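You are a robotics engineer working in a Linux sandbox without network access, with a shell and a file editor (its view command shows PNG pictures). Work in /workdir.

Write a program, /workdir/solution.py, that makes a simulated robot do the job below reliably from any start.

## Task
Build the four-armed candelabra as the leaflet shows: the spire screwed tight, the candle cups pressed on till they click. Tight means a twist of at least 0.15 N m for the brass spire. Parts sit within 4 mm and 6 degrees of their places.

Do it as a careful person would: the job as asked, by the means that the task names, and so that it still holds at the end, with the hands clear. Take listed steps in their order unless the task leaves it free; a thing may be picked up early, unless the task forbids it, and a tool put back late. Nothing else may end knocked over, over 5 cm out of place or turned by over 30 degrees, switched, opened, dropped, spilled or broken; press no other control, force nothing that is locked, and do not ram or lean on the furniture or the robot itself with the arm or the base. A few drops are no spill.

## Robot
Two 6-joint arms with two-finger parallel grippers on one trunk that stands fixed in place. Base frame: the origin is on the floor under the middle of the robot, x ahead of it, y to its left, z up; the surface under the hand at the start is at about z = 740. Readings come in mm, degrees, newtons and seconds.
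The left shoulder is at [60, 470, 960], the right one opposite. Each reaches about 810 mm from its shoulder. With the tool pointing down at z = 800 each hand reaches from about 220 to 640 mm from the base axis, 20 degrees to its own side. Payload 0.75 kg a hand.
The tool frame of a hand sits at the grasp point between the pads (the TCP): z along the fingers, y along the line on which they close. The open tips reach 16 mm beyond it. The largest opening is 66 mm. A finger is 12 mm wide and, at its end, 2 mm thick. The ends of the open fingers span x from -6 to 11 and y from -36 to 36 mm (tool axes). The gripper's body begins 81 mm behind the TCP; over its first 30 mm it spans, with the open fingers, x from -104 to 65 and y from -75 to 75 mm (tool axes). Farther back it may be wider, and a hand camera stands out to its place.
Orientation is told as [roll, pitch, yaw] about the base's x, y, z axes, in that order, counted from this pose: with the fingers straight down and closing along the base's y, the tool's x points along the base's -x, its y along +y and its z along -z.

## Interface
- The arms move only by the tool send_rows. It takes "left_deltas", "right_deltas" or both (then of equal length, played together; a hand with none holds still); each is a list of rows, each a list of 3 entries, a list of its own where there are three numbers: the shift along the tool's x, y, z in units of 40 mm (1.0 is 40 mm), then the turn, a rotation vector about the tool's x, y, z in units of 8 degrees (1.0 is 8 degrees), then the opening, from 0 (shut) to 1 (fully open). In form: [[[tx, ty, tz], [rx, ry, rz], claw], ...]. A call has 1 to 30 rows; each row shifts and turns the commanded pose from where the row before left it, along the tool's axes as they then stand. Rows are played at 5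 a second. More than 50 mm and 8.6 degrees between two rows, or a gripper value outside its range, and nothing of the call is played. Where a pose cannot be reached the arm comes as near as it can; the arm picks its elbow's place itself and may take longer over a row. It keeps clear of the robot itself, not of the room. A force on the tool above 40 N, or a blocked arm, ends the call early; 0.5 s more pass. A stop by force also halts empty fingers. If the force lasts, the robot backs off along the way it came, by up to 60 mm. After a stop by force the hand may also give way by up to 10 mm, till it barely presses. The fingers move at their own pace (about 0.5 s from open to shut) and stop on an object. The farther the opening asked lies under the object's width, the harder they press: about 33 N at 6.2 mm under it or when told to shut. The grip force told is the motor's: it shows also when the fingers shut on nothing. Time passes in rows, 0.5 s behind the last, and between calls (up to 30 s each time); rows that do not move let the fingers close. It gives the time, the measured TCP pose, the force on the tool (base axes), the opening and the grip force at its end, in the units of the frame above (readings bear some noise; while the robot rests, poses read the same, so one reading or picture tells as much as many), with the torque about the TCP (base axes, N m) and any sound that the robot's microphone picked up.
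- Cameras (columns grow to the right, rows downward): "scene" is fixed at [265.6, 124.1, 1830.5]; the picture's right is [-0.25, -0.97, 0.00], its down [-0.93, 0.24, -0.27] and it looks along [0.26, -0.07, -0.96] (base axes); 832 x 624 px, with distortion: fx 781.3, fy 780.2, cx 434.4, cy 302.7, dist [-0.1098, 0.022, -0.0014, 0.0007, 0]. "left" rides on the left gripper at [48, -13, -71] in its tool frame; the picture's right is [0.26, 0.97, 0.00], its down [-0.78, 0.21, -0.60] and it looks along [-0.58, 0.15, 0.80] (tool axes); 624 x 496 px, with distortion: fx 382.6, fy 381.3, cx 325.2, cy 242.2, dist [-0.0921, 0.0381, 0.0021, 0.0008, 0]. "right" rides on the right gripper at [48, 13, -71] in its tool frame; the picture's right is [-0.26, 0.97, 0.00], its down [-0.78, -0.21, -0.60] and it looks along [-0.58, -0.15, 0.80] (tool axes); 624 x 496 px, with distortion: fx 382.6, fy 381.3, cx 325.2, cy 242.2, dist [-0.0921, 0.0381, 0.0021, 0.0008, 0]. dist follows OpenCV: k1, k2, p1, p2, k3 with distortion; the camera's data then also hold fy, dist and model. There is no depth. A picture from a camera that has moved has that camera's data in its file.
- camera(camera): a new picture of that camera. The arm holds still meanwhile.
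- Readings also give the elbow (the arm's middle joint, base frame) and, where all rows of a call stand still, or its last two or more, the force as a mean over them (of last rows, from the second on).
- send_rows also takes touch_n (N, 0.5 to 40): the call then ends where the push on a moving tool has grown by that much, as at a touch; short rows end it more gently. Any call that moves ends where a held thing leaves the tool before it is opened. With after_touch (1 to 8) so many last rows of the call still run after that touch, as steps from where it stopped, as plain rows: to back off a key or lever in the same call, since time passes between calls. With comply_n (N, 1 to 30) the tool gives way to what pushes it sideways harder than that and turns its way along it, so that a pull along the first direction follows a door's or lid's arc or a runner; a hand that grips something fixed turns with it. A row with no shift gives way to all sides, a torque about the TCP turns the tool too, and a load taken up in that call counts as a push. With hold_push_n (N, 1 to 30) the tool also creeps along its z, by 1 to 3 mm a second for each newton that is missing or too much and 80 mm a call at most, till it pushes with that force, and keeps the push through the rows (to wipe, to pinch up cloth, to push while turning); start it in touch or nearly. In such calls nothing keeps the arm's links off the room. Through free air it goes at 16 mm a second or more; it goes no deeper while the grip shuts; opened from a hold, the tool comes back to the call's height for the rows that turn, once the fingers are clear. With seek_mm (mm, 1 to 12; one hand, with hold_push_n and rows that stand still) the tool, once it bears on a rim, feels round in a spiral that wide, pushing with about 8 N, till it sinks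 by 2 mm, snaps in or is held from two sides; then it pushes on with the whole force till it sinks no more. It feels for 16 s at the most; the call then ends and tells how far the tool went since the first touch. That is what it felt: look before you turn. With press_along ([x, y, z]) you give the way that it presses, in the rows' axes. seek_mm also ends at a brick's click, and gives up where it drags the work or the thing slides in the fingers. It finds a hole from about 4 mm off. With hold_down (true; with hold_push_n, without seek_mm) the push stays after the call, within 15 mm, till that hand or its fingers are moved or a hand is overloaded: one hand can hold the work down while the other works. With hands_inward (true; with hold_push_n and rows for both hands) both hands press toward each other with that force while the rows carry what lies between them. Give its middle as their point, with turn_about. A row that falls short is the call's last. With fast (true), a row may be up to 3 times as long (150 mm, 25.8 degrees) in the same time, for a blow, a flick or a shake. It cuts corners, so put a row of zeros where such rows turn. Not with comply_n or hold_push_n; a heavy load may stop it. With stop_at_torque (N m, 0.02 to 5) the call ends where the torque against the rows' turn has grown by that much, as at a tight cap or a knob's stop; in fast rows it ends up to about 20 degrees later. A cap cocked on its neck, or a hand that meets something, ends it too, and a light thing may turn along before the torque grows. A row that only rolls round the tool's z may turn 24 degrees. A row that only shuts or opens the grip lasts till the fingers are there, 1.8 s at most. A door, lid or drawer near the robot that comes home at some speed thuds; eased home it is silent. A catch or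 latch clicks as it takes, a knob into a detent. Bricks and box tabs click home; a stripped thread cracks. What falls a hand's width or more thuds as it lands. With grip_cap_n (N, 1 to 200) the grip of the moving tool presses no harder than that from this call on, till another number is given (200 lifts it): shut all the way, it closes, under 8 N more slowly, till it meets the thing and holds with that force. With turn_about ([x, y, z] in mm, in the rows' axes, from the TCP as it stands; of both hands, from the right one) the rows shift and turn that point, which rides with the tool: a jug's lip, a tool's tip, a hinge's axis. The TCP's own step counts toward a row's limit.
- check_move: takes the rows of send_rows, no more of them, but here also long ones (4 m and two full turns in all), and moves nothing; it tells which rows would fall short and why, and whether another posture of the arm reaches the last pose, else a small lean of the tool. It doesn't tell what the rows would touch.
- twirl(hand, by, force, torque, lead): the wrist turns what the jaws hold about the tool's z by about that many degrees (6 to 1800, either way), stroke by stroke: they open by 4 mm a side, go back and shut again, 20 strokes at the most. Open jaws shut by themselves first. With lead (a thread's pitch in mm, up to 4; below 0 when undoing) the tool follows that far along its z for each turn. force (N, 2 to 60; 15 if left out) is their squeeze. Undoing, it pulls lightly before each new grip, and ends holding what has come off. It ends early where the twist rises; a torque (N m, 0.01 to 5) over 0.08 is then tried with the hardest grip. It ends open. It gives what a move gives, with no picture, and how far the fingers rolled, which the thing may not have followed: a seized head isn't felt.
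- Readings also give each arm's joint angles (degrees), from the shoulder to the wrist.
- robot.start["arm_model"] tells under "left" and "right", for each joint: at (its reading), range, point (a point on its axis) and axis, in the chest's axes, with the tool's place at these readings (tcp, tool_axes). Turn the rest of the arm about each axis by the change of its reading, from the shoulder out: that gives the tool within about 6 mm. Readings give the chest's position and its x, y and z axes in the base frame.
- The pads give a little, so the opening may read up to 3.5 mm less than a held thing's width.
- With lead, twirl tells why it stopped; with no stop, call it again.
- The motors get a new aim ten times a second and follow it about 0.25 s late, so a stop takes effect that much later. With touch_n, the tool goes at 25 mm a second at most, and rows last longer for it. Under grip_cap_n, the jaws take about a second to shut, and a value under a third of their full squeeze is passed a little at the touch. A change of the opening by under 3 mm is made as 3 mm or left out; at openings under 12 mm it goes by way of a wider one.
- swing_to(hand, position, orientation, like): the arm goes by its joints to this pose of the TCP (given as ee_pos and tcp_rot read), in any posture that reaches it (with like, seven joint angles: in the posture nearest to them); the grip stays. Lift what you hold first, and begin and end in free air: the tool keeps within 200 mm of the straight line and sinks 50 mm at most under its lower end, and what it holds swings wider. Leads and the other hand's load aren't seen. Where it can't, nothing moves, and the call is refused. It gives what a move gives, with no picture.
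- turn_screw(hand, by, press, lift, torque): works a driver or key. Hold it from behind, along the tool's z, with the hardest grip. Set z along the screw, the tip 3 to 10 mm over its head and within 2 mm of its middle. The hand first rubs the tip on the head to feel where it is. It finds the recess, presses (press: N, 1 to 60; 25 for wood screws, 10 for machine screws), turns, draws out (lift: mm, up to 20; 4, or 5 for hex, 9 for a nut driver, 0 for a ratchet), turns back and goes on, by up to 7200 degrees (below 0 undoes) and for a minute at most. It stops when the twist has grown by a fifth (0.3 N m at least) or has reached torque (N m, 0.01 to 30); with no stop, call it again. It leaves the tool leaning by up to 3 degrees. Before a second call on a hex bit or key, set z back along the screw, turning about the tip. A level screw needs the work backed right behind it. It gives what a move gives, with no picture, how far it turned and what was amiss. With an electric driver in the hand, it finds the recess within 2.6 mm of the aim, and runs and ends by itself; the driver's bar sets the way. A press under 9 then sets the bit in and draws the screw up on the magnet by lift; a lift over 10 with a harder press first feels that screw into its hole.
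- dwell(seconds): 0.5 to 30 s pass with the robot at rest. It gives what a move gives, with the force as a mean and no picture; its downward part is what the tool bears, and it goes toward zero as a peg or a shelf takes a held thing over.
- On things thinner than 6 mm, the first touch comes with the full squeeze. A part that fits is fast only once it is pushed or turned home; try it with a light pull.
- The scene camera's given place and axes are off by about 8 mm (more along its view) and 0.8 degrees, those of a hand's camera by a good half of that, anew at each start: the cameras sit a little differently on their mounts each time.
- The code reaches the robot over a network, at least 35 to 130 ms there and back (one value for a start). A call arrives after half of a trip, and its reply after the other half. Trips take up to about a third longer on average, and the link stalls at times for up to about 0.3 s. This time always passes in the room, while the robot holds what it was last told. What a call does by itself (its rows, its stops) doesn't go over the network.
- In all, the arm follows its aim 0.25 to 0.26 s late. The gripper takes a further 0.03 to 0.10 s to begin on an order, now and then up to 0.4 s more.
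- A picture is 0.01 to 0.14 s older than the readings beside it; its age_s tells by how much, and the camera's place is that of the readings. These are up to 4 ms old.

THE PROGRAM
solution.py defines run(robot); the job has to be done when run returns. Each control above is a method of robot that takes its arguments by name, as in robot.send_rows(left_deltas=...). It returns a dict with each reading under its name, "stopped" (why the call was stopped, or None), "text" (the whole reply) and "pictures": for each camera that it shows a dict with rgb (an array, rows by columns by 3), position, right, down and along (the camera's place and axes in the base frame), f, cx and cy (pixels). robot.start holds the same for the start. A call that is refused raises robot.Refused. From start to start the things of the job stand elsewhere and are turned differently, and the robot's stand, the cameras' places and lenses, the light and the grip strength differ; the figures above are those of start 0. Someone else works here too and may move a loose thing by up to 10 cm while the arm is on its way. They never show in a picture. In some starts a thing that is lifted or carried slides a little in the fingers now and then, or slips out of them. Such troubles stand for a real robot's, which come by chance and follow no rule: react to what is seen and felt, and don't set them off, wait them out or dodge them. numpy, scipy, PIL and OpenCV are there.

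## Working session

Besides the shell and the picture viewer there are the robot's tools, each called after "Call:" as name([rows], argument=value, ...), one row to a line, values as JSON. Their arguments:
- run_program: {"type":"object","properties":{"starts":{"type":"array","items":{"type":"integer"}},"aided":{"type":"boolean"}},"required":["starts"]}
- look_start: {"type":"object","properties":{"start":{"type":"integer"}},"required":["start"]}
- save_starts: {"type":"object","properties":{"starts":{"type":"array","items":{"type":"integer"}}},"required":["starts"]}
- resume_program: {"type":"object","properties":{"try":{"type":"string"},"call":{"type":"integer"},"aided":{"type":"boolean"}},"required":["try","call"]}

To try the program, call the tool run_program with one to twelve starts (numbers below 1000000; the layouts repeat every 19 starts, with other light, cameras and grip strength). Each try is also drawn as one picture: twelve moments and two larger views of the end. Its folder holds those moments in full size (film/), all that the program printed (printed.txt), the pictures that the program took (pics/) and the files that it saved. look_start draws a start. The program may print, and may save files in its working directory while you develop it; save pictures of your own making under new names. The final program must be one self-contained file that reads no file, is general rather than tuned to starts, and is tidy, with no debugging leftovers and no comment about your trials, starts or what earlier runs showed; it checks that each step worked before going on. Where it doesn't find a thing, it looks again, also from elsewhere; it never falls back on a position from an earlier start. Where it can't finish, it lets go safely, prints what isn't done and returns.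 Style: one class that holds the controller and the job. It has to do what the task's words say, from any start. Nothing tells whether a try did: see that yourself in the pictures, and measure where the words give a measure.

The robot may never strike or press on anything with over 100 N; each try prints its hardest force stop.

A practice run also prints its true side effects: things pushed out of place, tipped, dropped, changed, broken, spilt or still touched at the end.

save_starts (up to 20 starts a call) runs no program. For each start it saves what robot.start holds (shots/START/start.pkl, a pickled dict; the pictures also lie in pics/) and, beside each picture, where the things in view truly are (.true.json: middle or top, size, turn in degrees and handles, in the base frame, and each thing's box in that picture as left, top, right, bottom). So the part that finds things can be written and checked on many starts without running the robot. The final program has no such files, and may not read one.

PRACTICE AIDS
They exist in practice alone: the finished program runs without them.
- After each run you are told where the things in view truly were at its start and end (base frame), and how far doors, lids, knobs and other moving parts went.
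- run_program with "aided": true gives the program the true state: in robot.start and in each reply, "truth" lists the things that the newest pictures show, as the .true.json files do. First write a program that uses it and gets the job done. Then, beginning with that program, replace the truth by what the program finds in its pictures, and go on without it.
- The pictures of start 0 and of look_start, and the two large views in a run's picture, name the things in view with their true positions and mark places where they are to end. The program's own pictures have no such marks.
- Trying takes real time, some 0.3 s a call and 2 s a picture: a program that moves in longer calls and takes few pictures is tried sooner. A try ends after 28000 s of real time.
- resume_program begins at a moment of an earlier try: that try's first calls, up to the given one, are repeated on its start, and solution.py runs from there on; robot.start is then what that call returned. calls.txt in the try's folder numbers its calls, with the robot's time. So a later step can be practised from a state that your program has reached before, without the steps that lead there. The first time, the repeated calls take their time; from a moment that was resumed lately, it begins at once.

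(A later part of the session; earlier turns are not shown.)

View /workdir/view/f.png

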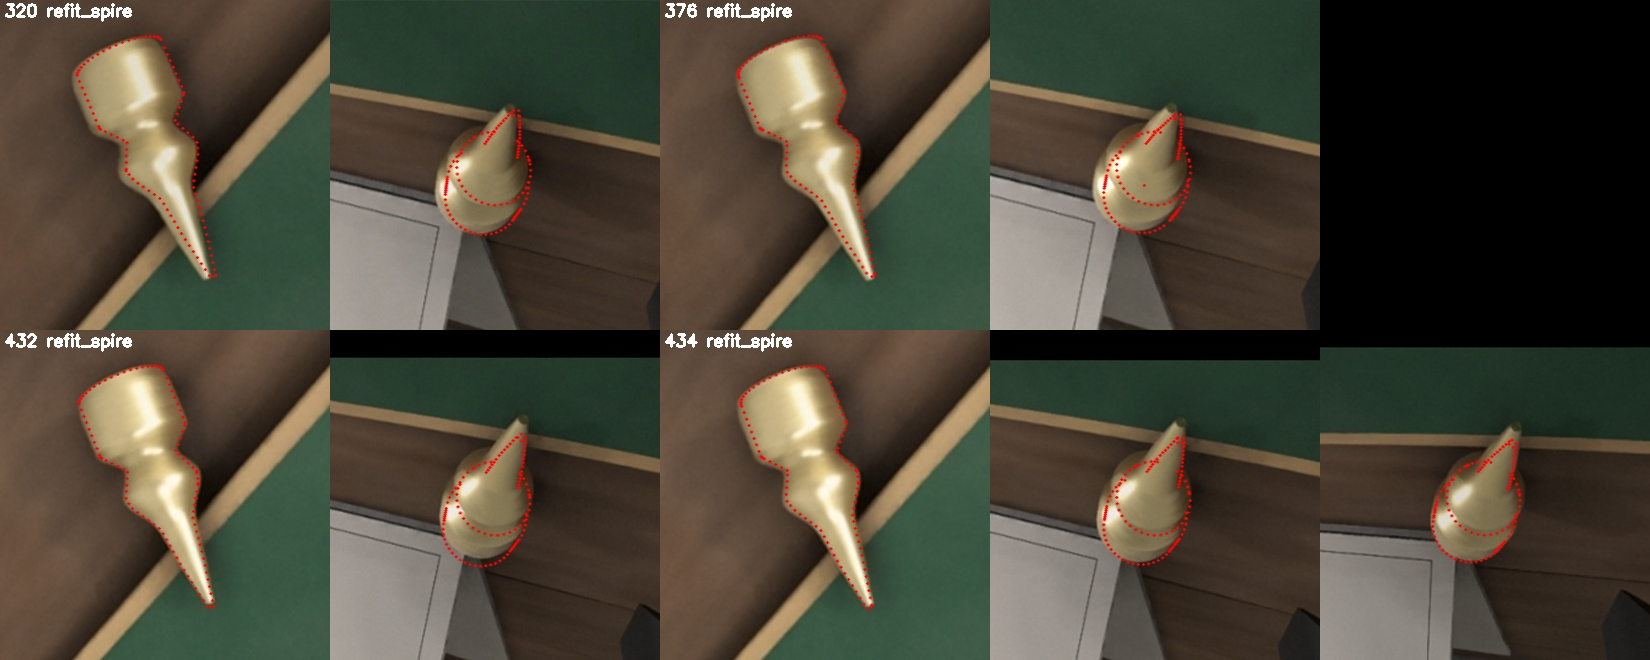

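```bash
cd /workdir; cat dev/mk.sh; cat src/a_kin.py src/b_cam.py src/c_shape.py src/c_sparts.py
```

```text
#!/bin/bash
cd /workdir; cat src/[a-y]_*.py > dev/core.py
if [ -n "$1" ]; then (echo 'import os; os.environ["OPENBLAS_NUM_THREADS"]="1"'; cat dev/core.py dev/harness.py "$@") > solution.py; else cat dev/core.py src/z_run.py > solution.py; fi
python3 -m py_compile solution.py
"""Builds the four-armed candelabra with two soft arms and three cameras.

The robot first calibrates its joints and cameras from its own pictures. It then finds the
parts by fitting their outlines to the pictures, and assembles them in the leaflet's order.
Lengths are in mm, angles in radians; a pose is a 4 x 4 matrix in the base frame.
"""
from contextlib import suppress
from copy import copy
from functools import cache, partial
from itertools import product
from types import SimpleNamespace

import cv2
import numpy as np
from scipy import ndimage, sparse
from scipy.interpolate import CubicSpline
from scipy.spatial import ConvexHull, cKDTree
from scipy.spatial.transform import Rotation

rad, invert = np.radians, np.linalg.inv
HANDS = ("left", "right")
SIDE = {"left": -1, "right": 1}
OTHER = {"left": "right", "right": "left"}
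UP = np.array([0.0, 0.0, 1.0])
TABLE = 740.0
OPEN = 66.0

# ---------------------------------------------------------------- poses


def unit(v):
    v = np.asarray(v, float)
    return v / np.maximum(np.linalg.norm(v, axis=-1, keepdims=True), 1e-12)


def norm(v):
    return np.linalg.norm(v, axis=-1)


def turn(axis, angle):
    """Poses that turn about the x (0), y (1) or z (2) axis."""
    angle = np.asarray(angle, float)
    out = np.tile(np.eye(4), angle.shape + (1, 1))
    i, j = (axis + 1) % 3, (axis + 2) % 3
    out[..., i, i] = out[..., j, j] = np.cos(angle)
    out[..., j, i] = np.sin(angle)
    out[..., i, j] = -np.sin(angle)
    return out


def shift(x, y, z):
    x, y, z = np.broadcast_arrays(x, y, z)
    out = np.tile(np.eye(4), x.shape + (1, 1))
    out[..., :3, 3] = np.stack([x, y, z], -1)
    return out


def pose_of(rotation, place):
    out = shift(*place)
    out[:3, :3] = rotation
    return out


def facing(z, x, place):
    """The pose with this z axis whose x axis is nearest to x."""
    z = unit(z)
    x = unit(x - z * np.dot(x, z))
    return pose_of(np.column_stack([x, np.cross(z, x), z]), place)


def carry(pose, points):
    return points @ np.swapaxes(pose[..., :3, :3], -1, -2) + pose[..., None, :3, 3]


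def nudged(pose, step):
    """The pose shifted by step[:3] and turned about its origin by step[3:], in base axes."""
    return pose_of(Rotation.from_rotvec(step[3:]).as_matrix() @ pose[:3, :3], pose[:3, 3] + step[:3])


def step_between(start, end):
    spin = Rotation.from_matrix(end[:3, :3] @ start[:3, :3].T).as_rotvec()
    return np.r_[end[:3, 3] - start[:3, 3], spin]


# ---------------------------------------------------------------- the arms

UPPER_ARM, ELBOW_CRANK, FOREARM, HAND_LENGTH = 305.9, rad(11.23), 300.0, 199.75
JOINT_MIN = rad([-170, -100, 16, -171, 8, -171])
JOINT_MAX = rad([170, 69.9, 174, 171, 122, 171])
FINGERS_DOWN = np.diag([-1.0, 1.0, -1.0])


def shoulder(hand):
    return np.array([60.0, -470.0 * SIDE[hand], 960.0])


def links(hand, q):
    """Poses of the elbow, the wrist and the tool for joint angles q (..., 6)."""
    q, s = np.asarray(q, float), SIDE[hand]
    crank = shift(UPPER_ARM * np.sin(ELBOW_CRANK), 0, UPPER_ARM * np.cos(ELBOW_CRANK))
    elbow = shift(*shoulder(hand)) @ turn(2, s * q[..., 0]) @ turn(1, q[..., 1]) @ crank
    elbow = elbow @ turn(1, q[..., 2] - np.pi / 2)
    wrist = elbow @ shift(FOREARM, 0, 0) @ turn(0, s * q[..., 3])
    tool = wrist @ turn(1, q[..., 4]) @ turn(0, s * q[..., 5]) @ shift(HAND_LENGTH, 0, 0)
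    return elbow, wrist, tool @ turn(1, np.pi / 2)


def forward(hand, q):
    return links(hand, q)[2]


def inverse(hand, tool):
    """Joint angles for tool poses, with the wrist bent forward; NaN beyond the arm's length."""
    s = SIDE[hand]
    w = tool[..., :3, 3] - HAND_LENGTH * tool[..., :3, 2] - shoulder(hand)
    bearing, r, d = np.arctan2(w[..., 1], w[..., 0]), norm(w[..., :2]), norm(w)
    with np.errstate(invalid="ignore"):
        at_shoulder = np.arccos((UPPER_ARM**2 + d**2 - FOREARM**2) / (2 * UPPER_ARM * d))
        at_elbow = np.arccos((UPPER_ARM**2 + FOREARM**2 - d**2) / (2 * UPPER_ARM * FOREARM))
    q2 = np.arctan2(r, w[..., 2]) - at_shoulder - ELBOW_CRANK
    q3 = np.pi - at_elbow + ELBOW_CRANK
    m = turn(1, np.pi / 2 - q2 - q3) @ turn(2, -bearing) @ tool @ turn(1, -np.pi / 2)
    q4, q6 = np.arctan2(m[..., 1, 0], -m[..., 2, 0]), np.arctan2(m[..., 0, 1], m[..., 0, 2])
    q5 = np.arccos(np.clip(m[..., 0, 0], -1, 1))
    return np.stack([s * bearing, q2, q3, s * q4, q5, s * q6], -1)


def jacobian(hand, q):
    """How the tool's place and turn follow each joint (6 x 6)."""
    tool, moved = forward(hand, q), forward(hand, q + 1e-5 * np.eye(6))
    return np.column_stack([step_between(tool, m) for m in moved]) / 1e-5


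def gravity_torque(hand, q, load=0.0):
    """Rough torque on each joint, in N m, of the arm's own weight and of so many kg at the tool."""
    def energy(angles):
        elbow, wrist, tool = links(hand, angles)
        gripper = tool[..., 2, 3] - 110 * tool[..., 2, 2] - 8 * tool[..., 2, 0]
        return 9.81e-3 * (0.83 * elbow[..., 2, 3] + 0.48 * wrist[..., 2, 3] + 0.7 * gripper + load * tool[..., 2, 3])
    q = np.asarray(q, float)[..., None, :]
    return (energy(q) - energy(q + 1e-4 * np.eye(6))) / 1e-4


def read_pose(reply, hand):
    spin = Rotation.from_euler("xyz", reply[hand + "_tcp_rot"], degrees=True).as_matrix()
    return pose_of(spin @ FINGERS_DOWN, reply[hand + "_ee_pos"])


def read_joints(reply, hand):
    """Motor angles, refined beyond their rounding by the finer reading of the tool's place."""
    q = rad(np.delete(reply[hand + "_joint angles"], 2))
    weight = 1 / np.r_[[0.07] * 3, rad([0.04] * 9)]
    lever = np.vstack([jacobian(hand, q), np.eye(6)])
    miss = np.r_[step_between(forward(hand, q), read_pose(reply, hand)), np.zeros(6)]
    return q + np.linalg.lstsq(lever * weight[:, None], miss * weight, rcond=None)[0]


# ---------------------------------------------------------------- cameras and calibration


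def project(view, points):
    """Pixels and depths of points in the base frame."""
    local = (points - view.pose[:3, 3]) @ view.pose[:3, :3]
    depth = local[..., 2]
    x, y = (np.clip(local[..., i] / np.maximum(depth, 1.0), -1.5, 1.5) for i in (0, 1))
    k1, k2, p1, p2, k3 = view.dist
    r2 = x * x + y * y
    gain = 1 + r2 * (k1 + r2 * (k2 + r2 * k3))
    u = x * gain + 2 * p1 * x * y + p2 * (r2 + 2 * x * x)
    v = y * gain + 2 * p2 * x * y + p1 * (r2 + 2 * y * y)
    return np.stack([u * view.lens[0, 0] + view.lens[0, 2], v * view.lens[1, 1] + view.lens[1, 2]], -1), depth


def undistort(view, pixels):
    pixels = np.asarray(pixels, float).reshape(-1, 1, 2)
    return cv2.undistortPointsIter(pixels, view.lens, view.dist, None, None, (3, 30, 1e-9))[:, 0]


def told_camera_pose(picture):
    return facing(np.array(picture["along"]), np.array(picture["right"]), picture["position"])


def keypoints(view):
    grey = cv2.cvtColor(view.rgb, cv2.COLOR_RGB2GRAY)
    marks, codes = cv2.SIFT_create(1500, contrastThreshold=0.012).detectAndCompute(grey, None)
    pixels = np.array([m.pt for m in marks]) - 0.25
    return pixels, undistort(view, pixels), np.sqrt(codes / codes.sum(1, keepdims=True))


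def feature_tracks(views):
    """Marks seen in several views: view index, track index and ideal image point of each sighting."""
    marks = [keypoints(v) for v in views]
    first = np.cumsum([0] + [len(m[0]) for m in marks])
    pairs = []
    for i, (pixels_a, rays_a, codes_a) in enumerate(marks):
        for j, (pixels_b, rays_b, codes_b) in enumerate(marks[:i]):
            likeness = codes_a @ codes_b.T
            a, b = np.arange(len(codes_a)), likeness.argmax(1)
            mutual, best = likeness.argmax(0)[b] == a, likeness[a, b]
            likeness[a, b] = 0
            keep = mutual & (1 - best < 0.6 * (1 - likeness.max(1))) & (norm(pixels_a - pixels_b[b]) > 3)
            a, b = a[keep], b[keep]
            if len(a) < 16:
                continue
            _, fits = cv2.findEssentialMat(rays_a[a], rays_b[b], np.eye(3), cv2.RANSAC, 0.999, 0.002)
            if fits is not None and fits.sum() >= 14:
                pairs.append(np.c_[a + first[i], b + first[j]][fits[:, 0] > 0])
    pairs = np.concatenate(pairs)
    graph = sparse.coo_matrix((np.ones(len(pairs)), pairs.T), (first[-1],) * 2)
    track = sparse.csgraph.connected_components(graph, directed=False)[1]
    view = np.repeat(np.arange(len(views)), np.diff(first))
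    sightings = np.bincount(track)
    distinct = np.bincount(np.unique(np.c_[track, view], axis=0)[:, 0])
    keep = ((sightings >= 2) & (sightings == distinct))[track]
    rays = np.concatenate([m[1] for m in marks])
    return view[keep], np.unique(track[keep], return_inverse=True)[1], rays[keep]


def adjust_bundle(views, cameras_at, spread):
    """Finds the errors (of this prior spread) under which cameras_at(errors) makes the views agree.

    Returns the errors and the places of the marks that three views or more agree on."""
    view, track, rays = feature_tracks(views)
    count, size, focal = len(views), len(spread), np.array([v.lens[0, 0] for v in views])[view]
    errors, jitter = np.zeros(size), np.zeros((count, 6))
    prior = 1 / np.r_[spread, np.tile(np.r_[[0.25] * 3, rad([0.05] * 3)], count)] ** 2
    poses = cameras_at(errors)
    sight = unit(np.einsum("nij,nj->ni", poses[view, :3, :3], np.c_[rays, np.ones(len(rays))]))
    across = np.eye(3) - sight[:, :, None] * sight[:, None]
    normal, pull = np.tile(1e-3 * np.eye(3), (track.max() + 1, 1, 1)), np.tile([0.65, 0, 0.78], (track.max() + 1, 1))
    np.add.at(normal, track, across)
    np.add.at(pull, track, np.einsum("nij,nj->ni", across, poses[view, :3, 3]))
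    places = np.linalg.solve(normal, pull[..., None])[..., 0]
    rows = np.arange(len(view) + 1)
    for sweep in range(36):
        bare = cameras_at(errors)
        if sweep % 6 == 0:
            lever = np.column_stack([np.ravel([step_between(a, b) for a, b in zip(bare, cameras_at(errors + e))])
                                     for e in 1e-5 * np.eye(size)]) / 1e-5
            lever = np.hstack([lever, np.eye(6 * count)])
        poses = np.array([nudged(p, j) for p, j in zip(bare, jitter)])[view]
        offset = places[track] - poses[:, :3, 3]
        local = np.einsum("nji,nj->ni", poses[:, :3, :3], offset)
        depth = np.maximum(local[:, 2:], 30)
        miss = (local[:, :2] / depth - rays) * focal[:, None]
        weight = 1 / (0.35 * np.sqrt(1 + (norm(miss) / max(0.5, 30 * 0.8**sweep)) ** 2))
        slope = np.concatenate([np.tile(np.eye(2), (len(view), 1, 1)), -(local[:, :2] / depth)[..., None]], 2)
        by_place = slope @ np.swapaxes(poses[:, :3, :3], 1, 2) * (focal * weight / depth[:, 0])[:, None, None]
        by_camera = np.concatenate([-by_place, np.cross(by_place, offset[:, None])], 2)
        miss_weighted = (miss * weight[:, None]).ravel()
        cam = sparse.bsr_matrix((by_camera, view, rows), (2 * len(view), 6 * count)).tocsr()
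        mark = sparse.bsr_matrix((by_place, track, rows), (2 * len(view), places.size)).tocsr()
        normal = np.tile(2e-4 * np.eye(3), (len(places), 1, 1))
        np.add.at(normal, track, np.swapaxes(by_place, 1, 2) @ by_place)
        loose = sparse.bsr_matrix((np.linalg.inv(normal), np.arange(len(places)), np.arange(len(places) + 1)))
        tie, mark_pull = cam.T @ mark, mark.T @ miss_weighted
        stiffness = lever.T @ (cam.T @ cam - tie @ loose @ tie.T).toarray() @ lever + np.diag(prior)
        pull = lever.T @ (cam.T @ miss_weighted - tie @ (loose @ mark_pull)) + prior * np.r_[errors, jitter.ravel()]
        step = -np.linalg.solve(stiffness, pull)
        errors, jitter = errors + step[:size], jitter + step[size:].reshape(-1, 6)
        places = places - (loose @ (mark_pull + tie.T @ (lever @ step))).reshape(-1, 3)
    return errors, places[np.bincount(track[norm(miss) < 1], minlength=len(places)) >= 3]


# ---------------------------------------------------------------- shapes of the parts

GRAIN = 0.9


def lattice(*axes):
    return np.stack(np.meshgrid(*axes, indexing="ij"), -1).reshape(-1, len(axes))


def skin(rings, square=False, grain=GRAIN):
    """Surface points and normals of rings: centre (3), axis (3), radius, radial and axial normal."""
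    count = 4 * (1.7 * rings[:, 6] / grain + 1).astype(int)
    angle = np.concatenate([2 * np.pi * (np.arange(n) + 0.5) / n for n in count])[:, None]
    rings = np.repeat(rings, count, 0)
    spoke = out = np.cos(angle) * np.cross([0, 1, 0], rings[:, 3:6]) + np.sin(angle) * [0, 1, 0]
    if square:
        spoke = spoke / np.abs(spoke).max(1, keepdims=True)
        out = np.trunc(spoke)
    return rings[:, :3] + rings[:, 6:7] * spoke, rings[:, 7:8] * out + rings[:, 8:9] * rings[:, 3:6]


def turned(profile, at=(0, 0, 0), square=False):
    """A round or square solid from its outline (radius, height, radius, ...), from the bottom up."""
    def rings_of(places, normals):
        return np.c_[np.outer(places[:, 1], UP) + at, np.tile(UP, (len(places), 1)), places[:, 0], normals]

    profile = np.reshape(profile, (-1, 2)).astype(float)
    sides = np.diff(profile, axis=0)
    outward = unit(sides) @ [[0, -1], [1, 0]]
    count = (norm(sides) / GRAIN).astype(int) + 1
    places = np.concatenate([np.linspace(a, a + d, 2 * n + 1)[1::2] for a, d, n in zip(profile, sides, count)])
    rings = rings_of(places, np.repeat(outward, count, 0))
    convex = np.sum(sides[1:] * outward[:-1], 1) < 0
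    corners, before = skin(rings_of(profile[1:-1], outward[:-1])[convex], square)
    creases = [np.c_[corners, before, skin(rings_of(profile[1:-1], outward[1:])[convex], square)[1]]]
    walls = rings[rings[:, 7] > 0.2]
    for x, y in [(1, 1), (1, -1), (-1, 1), (-1, -1)] * square:
        faces = [np.outer(walls[:, 7], way) + np.outer(walls[:, 8], UP) for way in ([x, 0, 0], [0, y, 0])]
        creases.append(np.hstack([walls[:, :3] + np.outer(walls[:, 6], [x, y, 0])] + faces))
    return SimpleNamespace(skin=np.hstack(skin(rings, square)), creases=np.vstack(creases),
                           rings=walls[:0] if square else walls)


def tube(path, radius):
    """A bent rod through these (x, z) points."""
    path = np.insert(np.reshape(path, (-1, 2)), 1, 0, axis=1).astype(float)
    along = np.r_[0, np.cumsum(norm(np.diff(path, axis=0)))]
    curve, marks = CubicSpline(along, path), np.arange(0, along[-1], GRAIN)
    rings = np.c_[curve(marks), unit(curve(marks, 1)), np.tile([radius, 1, 0], (len(marks), 1))]
    return SimpleNamespace(skin=np.hstack(skin(rings)), creases=np.zeros((0, 9)), rings=rings)


def bar(low, high, grain=GRAIN):
    """A box between two corners."""
    points = lattice(*[np.linspace(a, b, int((b - a) / grain) + 2) for a, b in zip(low, high)])
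    out = (points == high).astype(float) - (points == low)
    faces = np.abs(out).sum(1)
    edges = out[faces == 2]
    first = edges * (np.abs(edges).cumsum(1) == 1)
    return SimpleNamespace(skin=np.c_[points, unit(out)][faces > 0], rings=np.zeros((0, 9)),
                           creases=np.c_[points[faces == 2], first, edges - first])


def moved(piece, pose):
    def move(table):
        turned_columns = [table[:, i:i + 3] @ pose[:3, :3].T for i in range(3, min(table.shape[1], 9), 3)]
        return np.hstack([carry(pose, table[:, :3])] + turned_columns)
    return SimpleNamespace(skin=move(piece.skin), creases=move(piece.creases),
                           rings=np.c_[move(piece.rings[:, :6]), piece.rings[:, 6:]])


def cropped(piece, centre, radius):
    return SimpleNamespace(**{key: table[norm(table[:, :3] - centre) < radius] for key, table in vars(piece).items()})


def thinned(points, spacing):
    return points[np.sort(np.unique(np.floor(points[:, :3] / spacing) @ [1e8, 1e4, 1], return_index=True)[1])]


def solid(pieces, folds=1, rod=False):
    """Joins pieces. It looks the same after so many turns about z (0: round), and may have the steel rod on z.

    The core lies just under the skin and tells what the solid hides."""
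    shape = SimpleNamespace(**{key: np.vstack([getattr(p, key) for p in pieces]) for key in ("skin", "creases", "rings")},
                            folds=folds, rod=rod)
    shape.core = thinned(shape.skin[:, :3] - 1.3 * shape.skin[:, 3:], 0.9).astype(np.float32)
    shape.cloud, shape.screen = thinned(shape.skin, 2.5), thinned(shape.core, 2.0)
    shape.inner = (shape.cloud[:, :3] - 2 * shape.cloud[:, 3:])[::len(shape.cloud) // 120 + 1]
    low, high = shape.cloud[:, :3].min(0), shape.cloud[:, :3].max(0)
    shape.middle = (low + high) / 2
    shape.reach = norm(shape.cloud[:, :3] - shape.middle).max()
    return shape


SOCKET, PIN, TENON = 29.0, 72.0, 22.0
QUARTERS = turn(2, np.arange(4) * np.pi / 2)
TRAY_HALF, FELT, RIM = np.array([120.3, 360.3]), 12.0, 7.2
RACK_PLACE, RACK_HOLES, DROOP = shift(-10, 250, 46), (-75, -25, 25, 75), rad(2)
PEGS = [(85, -140 - 60 * i, 3, 12) for i in range(4)] + [(95, 90, 3, 12), (90, 150, 4, 12), (75, 235, 4, 14), (80, 320, 4, 14)] \
    + [(x, y, 6, 15) for x in (-80, 5) for y in (-190, -280)]


def make_tray():
    (x, y), pegs = TRAY_HALF, [turned([r, 0, r, h, 0, h], (x, y, FELT)) for x, y, r, h in PEGS]
    rims = [bar((x - RIM, -y, 0), (x, y, FELT), 2), bar((-x, y - RIM, 0), (x, y, FELT), 2)]
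    return solid(rims + [moved(rim, QUARTERS[2]) for rim in rims] + pegs + [moved(SHAPES["rack"], RACK_PLACE)])


def make_shapes():
    def hole(x, y, z, half):
        return turned([half + 1, z, half, z, half, z - 1], (x, y, 0), square=True)

    def bush(x, radius, height, half):
        return [turned([0, 0, radius, 0, radius, height, 0, height], (x, 0, 0)), hole(x, 0, height, half),
                moved(hole(x, 0, 0, half), turn(0, np.pi))]

    socket = bush(SOCKET, 9.4, 26.7, 4.2) + [bar((12, -3, 6), (20.5, 3, 22.5))]
    return dict(
        rack=solid([bar((-12, -95, -32), (12, 95, 0), 1.2)] + [hole(0, y, 0, 4.4) for y in RACK_HOLES], folds=2),
        foot=solid([turned([0, 0, 62.5, 0, 62.5, 6, 61.5, 8.5, 55, 11, 45, 18, 28, 25, 15.5, 29.5, 15.3, 34, 0, 34]),
                    turned([3.5, 34, 3.5, 164, 2.4, 171], square=True), turned([3, 169, 3, 186, 0, 186])], folds=4, rod=True),
        stem=solid([turned([5, 1, 5, 0, 14, 0, 14.3, 3, 10.8, 5.8, 10.1, 9.7, 15.3, 15, 18, 21.3, 18.7, 27.7, 17, 34.8, 12.9, 45.8,
                            9.8, 55, 9.8, 59, 12.6, 63.5, 13.4, 66, 5, 66, 5, 65])], folds=0),
        hub=solid(bush(0, 12.4, 40, 3.7) + [moved(piece, quarter) for quarter in QUARTERS for piece in socket], folds=4),
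        knop=solid([turned([4.9, 1, 4.9, 0, 12, 0, 12, 3, 9.7, 5.5, 13.2, 12, 14.3, 17, 13.2, 22, 9.7, 28.5, 12, 31, 12, 34,
                            4.9, 34, 4.9, 33])], folds=0),
        spire=solid([turned([3.4, 1, 3.4, 0, 11.2, 0, 11.2, 14, 6.3, 19.7, 9.3, 26.3, 8.5, 29, 4.2, 36, 2.9, 46, 0.7, 58, 0, 58])],
                    folds=0),
        arm=solid([turned([0, -22, 3.1, -22, 4, -20.5, 4, 0], square=True),
                   turned([0, 0, 7, 0, 7, 3.5, 6.5, 5.5, 6.5, 20.4, 4.4, 25, 1.5, 27.7, 0, 27.7]),
                   tube([6, 14.8, 16, 18.1, 25, 14.1, 30.1, 6.6, 33.9, -2, 41.2, -11.6, 52, -15, 62.4, -11.2, 69.5, -3.7, 72, 4.7], 3.5),
                   turned([3.5, 4.7, 6.7, 9, 6.8, 20, 9.4, 24, 9.4, 24.6, 3.5, 24.6, 3.5, 42, 1.3, 45.4, 0, 45.4], (PIN, 0, 0))],
                  folds=1),
        pan=solid([turned([4.3, 1, 4.3, 0, 10, 0, 18, 3, 24.1, 8.5, 24.1, 9, 18, 5, 7.9, 3, 7.9, 10, 4.3, 10, 4.3, 9])], folds=0),
        cup=solid([turned([4.5, 1, 4.5, 0, 8.8, 0, 8.8, 3.6, 6.9, 7, 7.6, 12.2, 12.4, 16.5, 12.7, 33.3, 15.6, 37.3, 15.6, 38, 11.6, 38,
                           10.3, 33, 10, 19, 0, 19])], folds=0))
```

```bash
cd /workdir; cat src/f_room.py src/z_run.py
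```

```text
# ---------------------------------------------------------------- room to move

FAR, FIELD_CELL, GRAZE = 30.0, 1.5, 1.5
PEG = solid([turned([4, 0, 4, 13, 0, 13])])
STAND = [((-400, -900, 0), (193, 900, 841)), ((-400, -360, 0), (100, 360, 2000)),
         ((-50, 360, 0), (170, 580, 1000)), ((-50, -580, 0), (170, -360, 1000))]


def distance_to_shape(shape, pose, points):
    if not hasattr(shape, "field"):
        shape.corner = shape.skin[:, :3].min(0) - FAR - 2
        cells = np.rint((shape.skin[:, :3] - shape.corner) / FIELD_CELL).astype(int)
        empty = np.ones(cells.max(0) + int(FAR / FIELD_CELL) + 2, bool)
        empty[tuple(cells.T)] = False
        shape.field = np.minimum(ndimage.distance_transform_edt(empty, FIELD_CELL), FAR).astype(np.float32)
    cells = np.rint((carry(invert(pose), points) - shape.corner) / FIELD_CELL).astype(int)
    return shape.field.ravel()[np.ravel_multi_index(np.moveaxis(cells, -1, 0), shape.field.shape, mode="clip")]


def distance_to_box(frame, low, high, points):
    local = carry(invert(frame), points)
    beyond = np.maximum(low - local, local - high)
    return norm(np.maximum(beyond, 0)) + np.minimum(beyond.max(-1), 0)


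def distances(room, points):
    """How far points lie from the room's boxes, shapes and robot blocks; FAR at the most."""
    flat = points.reshape(-1, 3)
    out, (x, y, z) = np.full(len(flat), FAR), flat.T.copy()
    lowest, highest = flat.min(0, initial=np.inf), flat.max(0, initial=-np.inf)
    for low, high, measure in room:
        if (low < highest).all() and (high > lowest).all():
            near = np.flatnonzero((z < high[2]) & (z > low[2]) & (x > low[0]) & (x < high[0]) & (y > low[1]) & (y < high[1]))
            if len(near):
                out[near] = np.minimum(out[near], measure(flat[near]))
    return out.reshape(points.shape[:-1])


def obstacle(corners, measure):
    return corners.min(0) - FAR, corners.max(0) + FAR, measure


def shape_obstacle(shape, pose):
    return obstacle(carry(pose, shape.cloud[:, :3]), partial(distance_to_shape, shape, pose))


def box_obstacle(frame, low, high):
    return obstacle(carry(frame, lattice(*zip(low, high))), partial(distance_to_box, frame, np.array(low), np.array(high)))


def block_obstacle(shape, pose):
    def measure(points):
        return (carry(invert(pose), points) @ shape.planes[:, :3].T + shape.planes[:, 3]).max(1) - 8
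    return obstacle(carry(pose, shape.corners), measure)


def furniture(tray, leaflet):
    boxes = [(tray, (-900, -1500, -300), (900, 1500, -GRAZE)), (tray, (*-TRAY_HALF, -9), (*TRAY_HALF, FELT - GRAZE)),
             (leaflet @ turn(1, rad(30)), (-2, -228, -10), (150, 228, 305))] + [(np.eye(4), *box) for box in STAND]
    return [box_obstacle(*box) for box in boxes] + [shape_obstacle(PEG, tray @ shift(x, y, FELT)) for x, y, _, _ in PEGS]


def hand_probes(tip_spacing, spacing):
    """Points on the shut hand: place, how each follows the opening, and the room that it needs."""
    finger = surface(FINGERS[0])
    finger = np.vstack([thinned(finger[finger[:, 2] > -6], tip_spacing), thinned(finger[finger[:, 2] <= -6], spacing / 2)])
    body = thinned(np.vstack([surface(b) for b in GRIPPER]), spacing)
    need = np.interp(finger[:, 2], [-60, -10, 10], [6, 2.5, 0.7])
    return np.vstack([np.c_[finger * [1, side, 1], np.full(len(finger), side / 2), need] for side in (1, -1)]
                     + [np.c_[body, np.tile([0, 9], (len(body), 1))]])


HAND_PROBES, COARSE_PROBES = hand_probes(3.5, 17), hand_probes(9, 24)
HAND_CORNERS = np.insert(np.vstack([carry(pose, b.corners) for b, pose in hand_blocks(np.eye(4), 20)]), 3, 1, axis=1)
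FOREARM_PROBES = thinned(surface(FOREARM_BLOCK)[surface(FOREARM_BLOCK)[:, 0] > -220], 26)


def hand_points(tool, gap, probes=HAND_PROBES):
    return carry(tool, probes[:, :3] + np.outer(probes[:, 3], [0, gap, 0]))


def spare_room(room, hand, q, gap, probes=HAND_PROBES, load=None):
    """By how much an arm, and the points that it carries, have more room than they need, at each posture."""
    _, wrist, tool = links(hand, q)
    points = [hand_points(tool, gap, probes), carry(wrist, FOREARM_PROBES)] + ([] if load is None else [carry(tool, load)])
    need = np.r_[probes[:, 4], np.full(len(FOREARM_PROBES), 12), np.zeros(0 if load is None else len(load))]
    return (distances(room, np.concatenate(points, -2)) - need).min(-1)


# ---------------------------------------------------------------- grasps

# Where a part may be taken: a place, the width there, the fingers' headings and skews in degrees, and a merit.
EVERY_WAY, SKEWED = range(0, 360, 15), range(-75, 91, 15)
GRIP_SITES = dict(
    foot=[((0, 0, 48), 7, [0], [0], 0), ((0, 0, 60), 7, [0], [0], -0.3)],
    stem=[((0, 0, 27), 37.4, [0], [0], 0), ((0, 0, 58), 20, [0], [0], -0.8)],
    hub=[((0, 0, 33), 24.8, [0, 22, 45, 68], [0], 0), ((0, 0, 25), 24.8, [45], [0], 0),
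         ((SOCKET, 0, 17), 18.8, range(0, 360, 30), [0], -0.8)],
    knop=[((0, 0, 17), 28.6, [0], [0], 0)],
    spire=[((0, 0, 8), 22.4, [0], [0], 0), ((0, 0, 12), 22.4, [0], [0], 0), ((0, 0, 26.5), 18.6, [0], [0], -0.1)],
    arm=[((0, 0, 7), 13, EVERY_WAY, [0], 0), ((0, 0, 15), 13, EVERY_WAY, [0], 0), ((PIN, 0, 14), 13.6, EVERY_WAY, [0], -1.3)],
    pan=[((0, 0, 8.7), 48.2, [0], [0], 0)],
    cup=[((0, 0, 21), 25, [0], [0], 0), ((0, 0, 29), 25, [0], [0], 0), ((0, 0, 3), 17.6, [0], [0], -0.8)])
# Grasps that are only good enough to fetch a part from an awkward place.
ROUGH_SITES = dict(
    foot=[], pan=[((x, 0, 8.7), 48, [0], [0], 0) for x in (-3.5, 3.5)], hub=[((0, 0, 20), 40, [0, 45], [90], 0)],
    stem=[((0, 0, z), width, [0], SKEWED[2:9], 0) for z, width in ((24, 38), (32, 38), (57, 24))],
    knop=[((0, 0, 17), 34, [0], SKEWED, 0)],
    spire=[((0, 0, z), width, [0], SKEWED[1:10], 0) for z, width in ((5, 24), (9, 24), (26, 19), (38, 8))],
    arm=[((x, 0, z), width, [75, 90, 105, 255, 270, 285], [skew, -skew], merit) for x, z, width, skew, merit in (
        (0, -12, 8, 0, 0), (0, 20, 13, 0, 0), (PIN, 12, 14, 0, 0), (PIN, 33, 7, 0, -0.5), (31, 4.5, 7, 25, -0.5),
        (17, 18, 7, 90, -0.5), (52, -15, 7, 90, -0.5))],
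    cup=[((0, 0, z), width, [0], SKEWED, 0) for z, width in ((5, 20), (19, 38), (23, 32), (28, 32))])
PAD_MIDDLE, LENSES = 3.0, np.array([[48.0, -13, -71], [48, 13, -71]])


def pinch(points, tool, opening):
    """Where fingers that close from this opening meet the points: the width, its middle and both contact patches."""
    x, y, z = carry(invert(tool), points).T
    low, high, slant = (np.interp(z, FINGER_SLICES[::-1, 0], FINGER_SLICES[::-1, i]) for i in (1, 2, 3))
    between = (z < 15.5) & (x > low) & (x < high) & (np.abs(y) - slant < opening / 2)
    if not between.any():
        return 0, 0, []
    x, y, z, slant = x[between], y[between], z[between], slant[between]
    ends = [np.max(side * y - slant) for side in (1, -1)]
    return sum(ends), (ends[0] - ends[1]) / 2, [np.c_[x, z][side * y - slant > end - 0.6] for side, end in zip((1, -1), ends)]


@cache
def grasps(kind, rough=False):
    """The ways to hold a part: the tool's pose on it, the width, the opening beforehand, a merit and a leeway."""
    shape, found = SHAPES[kind], []
    points, back = thinned(shape.skin, 1.3)[:, :3], shift(0, 0, -np.arange(0, 40, 8.0))
    depths, offside, spares = ([8, 12, 14.5], 0.4, [12, 7]) if rough else ([2, 6, 9, 12], 0, [16, 11, 8])
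    for place, width, headings, skews, merit in GRIP_SITES[kind] * (kind != "arm" or not rough) + ROUGH_SITES[kind] * rough:
        near = points[norm(points - place) < 50]
        for heading, skew, tilt, depth in lattice(headings, skews, range(0, 170, 10), depths):
            for roll in (0, 180):
                tool = shift(*place) @ turn(2, rad(heading)) @ turn(0, rad(skew)) @ turn(1, rad(180 + tilt)) @ turn(2, rad(roll))
                tool = tool @ shift(-PAD_MIDDLE * (kind != "spire" or tilt > 0), 0, -depth)
                gap, middle, patches = pinch(near, tool, width + 12)
                if abs(middle) > 0.7 + 10 * offside or not 0.9 * width - 1 - 20 * offside < gap < width + 7:
                    continue
                tool, contact = tool @ shift(0, middle * rough, 0), np.vstack(patches)
                askew, outermost = norm(patches[0].mean(0) - patches[1].mean(0)), max(p[:, 1].mean() for p in patches)
                if askew > max(3, offside * gap) or not -14 < outermost < 13 + 2 * rough:
                    continue
                for opening in np.minimum(gap + np.array(spares), OPEN):
                    if distance_to_shape(shape, np.eye(4), hand_points(tool @ back, opening, COARSE_PROBES)).min() > 2.2:
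                        shallow = np.interp(outermost, [-14, -4, 6, 9, 12, 15], [0.5, 0, 0, 0.25, 1.2, 2.5])
                        firm = 0.1 * min(norm(contact.std(0)), 4) - 3 * rough * askew / gap
                        blinding = np.interp(distance_to_shape(shape, np.eye(4), carry(tool, LENSES)).min(), [20, FAR], [1.5, 0])
                        found.append((tool, gap, opening, merit + firm - shallow - blinding + (opening - gap) / 25, 2.0 * rough))
                        break
    return found


def grasp_table(found):
    return SimpleNamespace(**dict(zip(("tools", "widths", "openings", "merits", "leeways"), map(np.array, zip(*found)))))


def symmetries(kind):
    return turn(2, np.arange(0, 2 * np.pi - 1e-6, 2 * np.pi / (SHAPES[kind].folds or 36)))


def nearest_like(kind, pose, other):
    """Among the poses at which a part looks as at this one, the nearest to the other."""
    folds, between = SHAPES[kind].folds, invert(pose) @ other
    angle = np.arctan2(between[1, 0] - between[0, 1], between[0, 0] + between[1, 1])
    return pose @ turn(2, np.round(angle * folds / (2 * np.pi)) * 2 * np.pi / folds if folds else angle)


# The leans, in degrees, at which a part rests on a flat top.
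RESTS = dict(foot=[0], stem=[0, 90], hub=[0], knop=[0, 90], spire=[0, 95], arm=[90, -90], pan=[0], cup=[0, 78])
WAITING_PLACES = [(290, 120), (290, -170), (330, 290), (330, -300), (470, 0)]
MASS = dict(foot=0.6, stem=0.3, hub=0.35, knop=0.12, spire=0.08, arm=0.09, pan=0.05, cup=0.06)
STROKE, TIGHT, THREAD, PITCH, SPIRE_OPENING = rad(160), 0.15, 6.0, 1.0, 38.0
HOVER, LIFT, REGRASP, MOUTH_RANGE, PECK, PUSHING_GAP = 48.0, 40.0, 2.0, 48.0, 6.0, 13.0
EASY_REACH, UNDER_ARMS = 640.0, 92.0
JOINT_LEVERS = np.array([600.0, 600.0, 450.0, 200.0, 220.0, 120.0])


def is_far(part):
    return min(norm(part.pose[:3, 3] - shoulder(hand)) for hand in HANDS) > EASY_REACH


def remoteness(kind, pose):
    """How far a pose is from the shoulder on whose side of the tray parts of this kind mostly lie."""
    return norm(pose[:3, 3] - shoulder("left" if kind == "arm" else "right"))


# How high a part stays before it is screwed or pressed home.
PROUD = dict(spire=THREAD, cup=7.0)
# How each part sits on its host, and how far it slides on.
SEATS = dict(stem=("foot", shift(0, 0, 34)[None], 152), hub=("foot", shift(0, 0, 100)[None], 86),
             knop=("foot", shift(0, 0, 140)[None], 46), spire=("foot", shift(0, 0, 174)[None], 12),
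             arm=("hub", QUARTERS @ shift(SOCKET, 0, 26.7), TENON), pan=("arm", shift(PIN, 0, 24.6)[None], 20.8),
             cup=("arm", shift(PIN, 0, 34.6)[None], 10.8))


def run(robot):
    CandelabraBuilder(robot).build()
```

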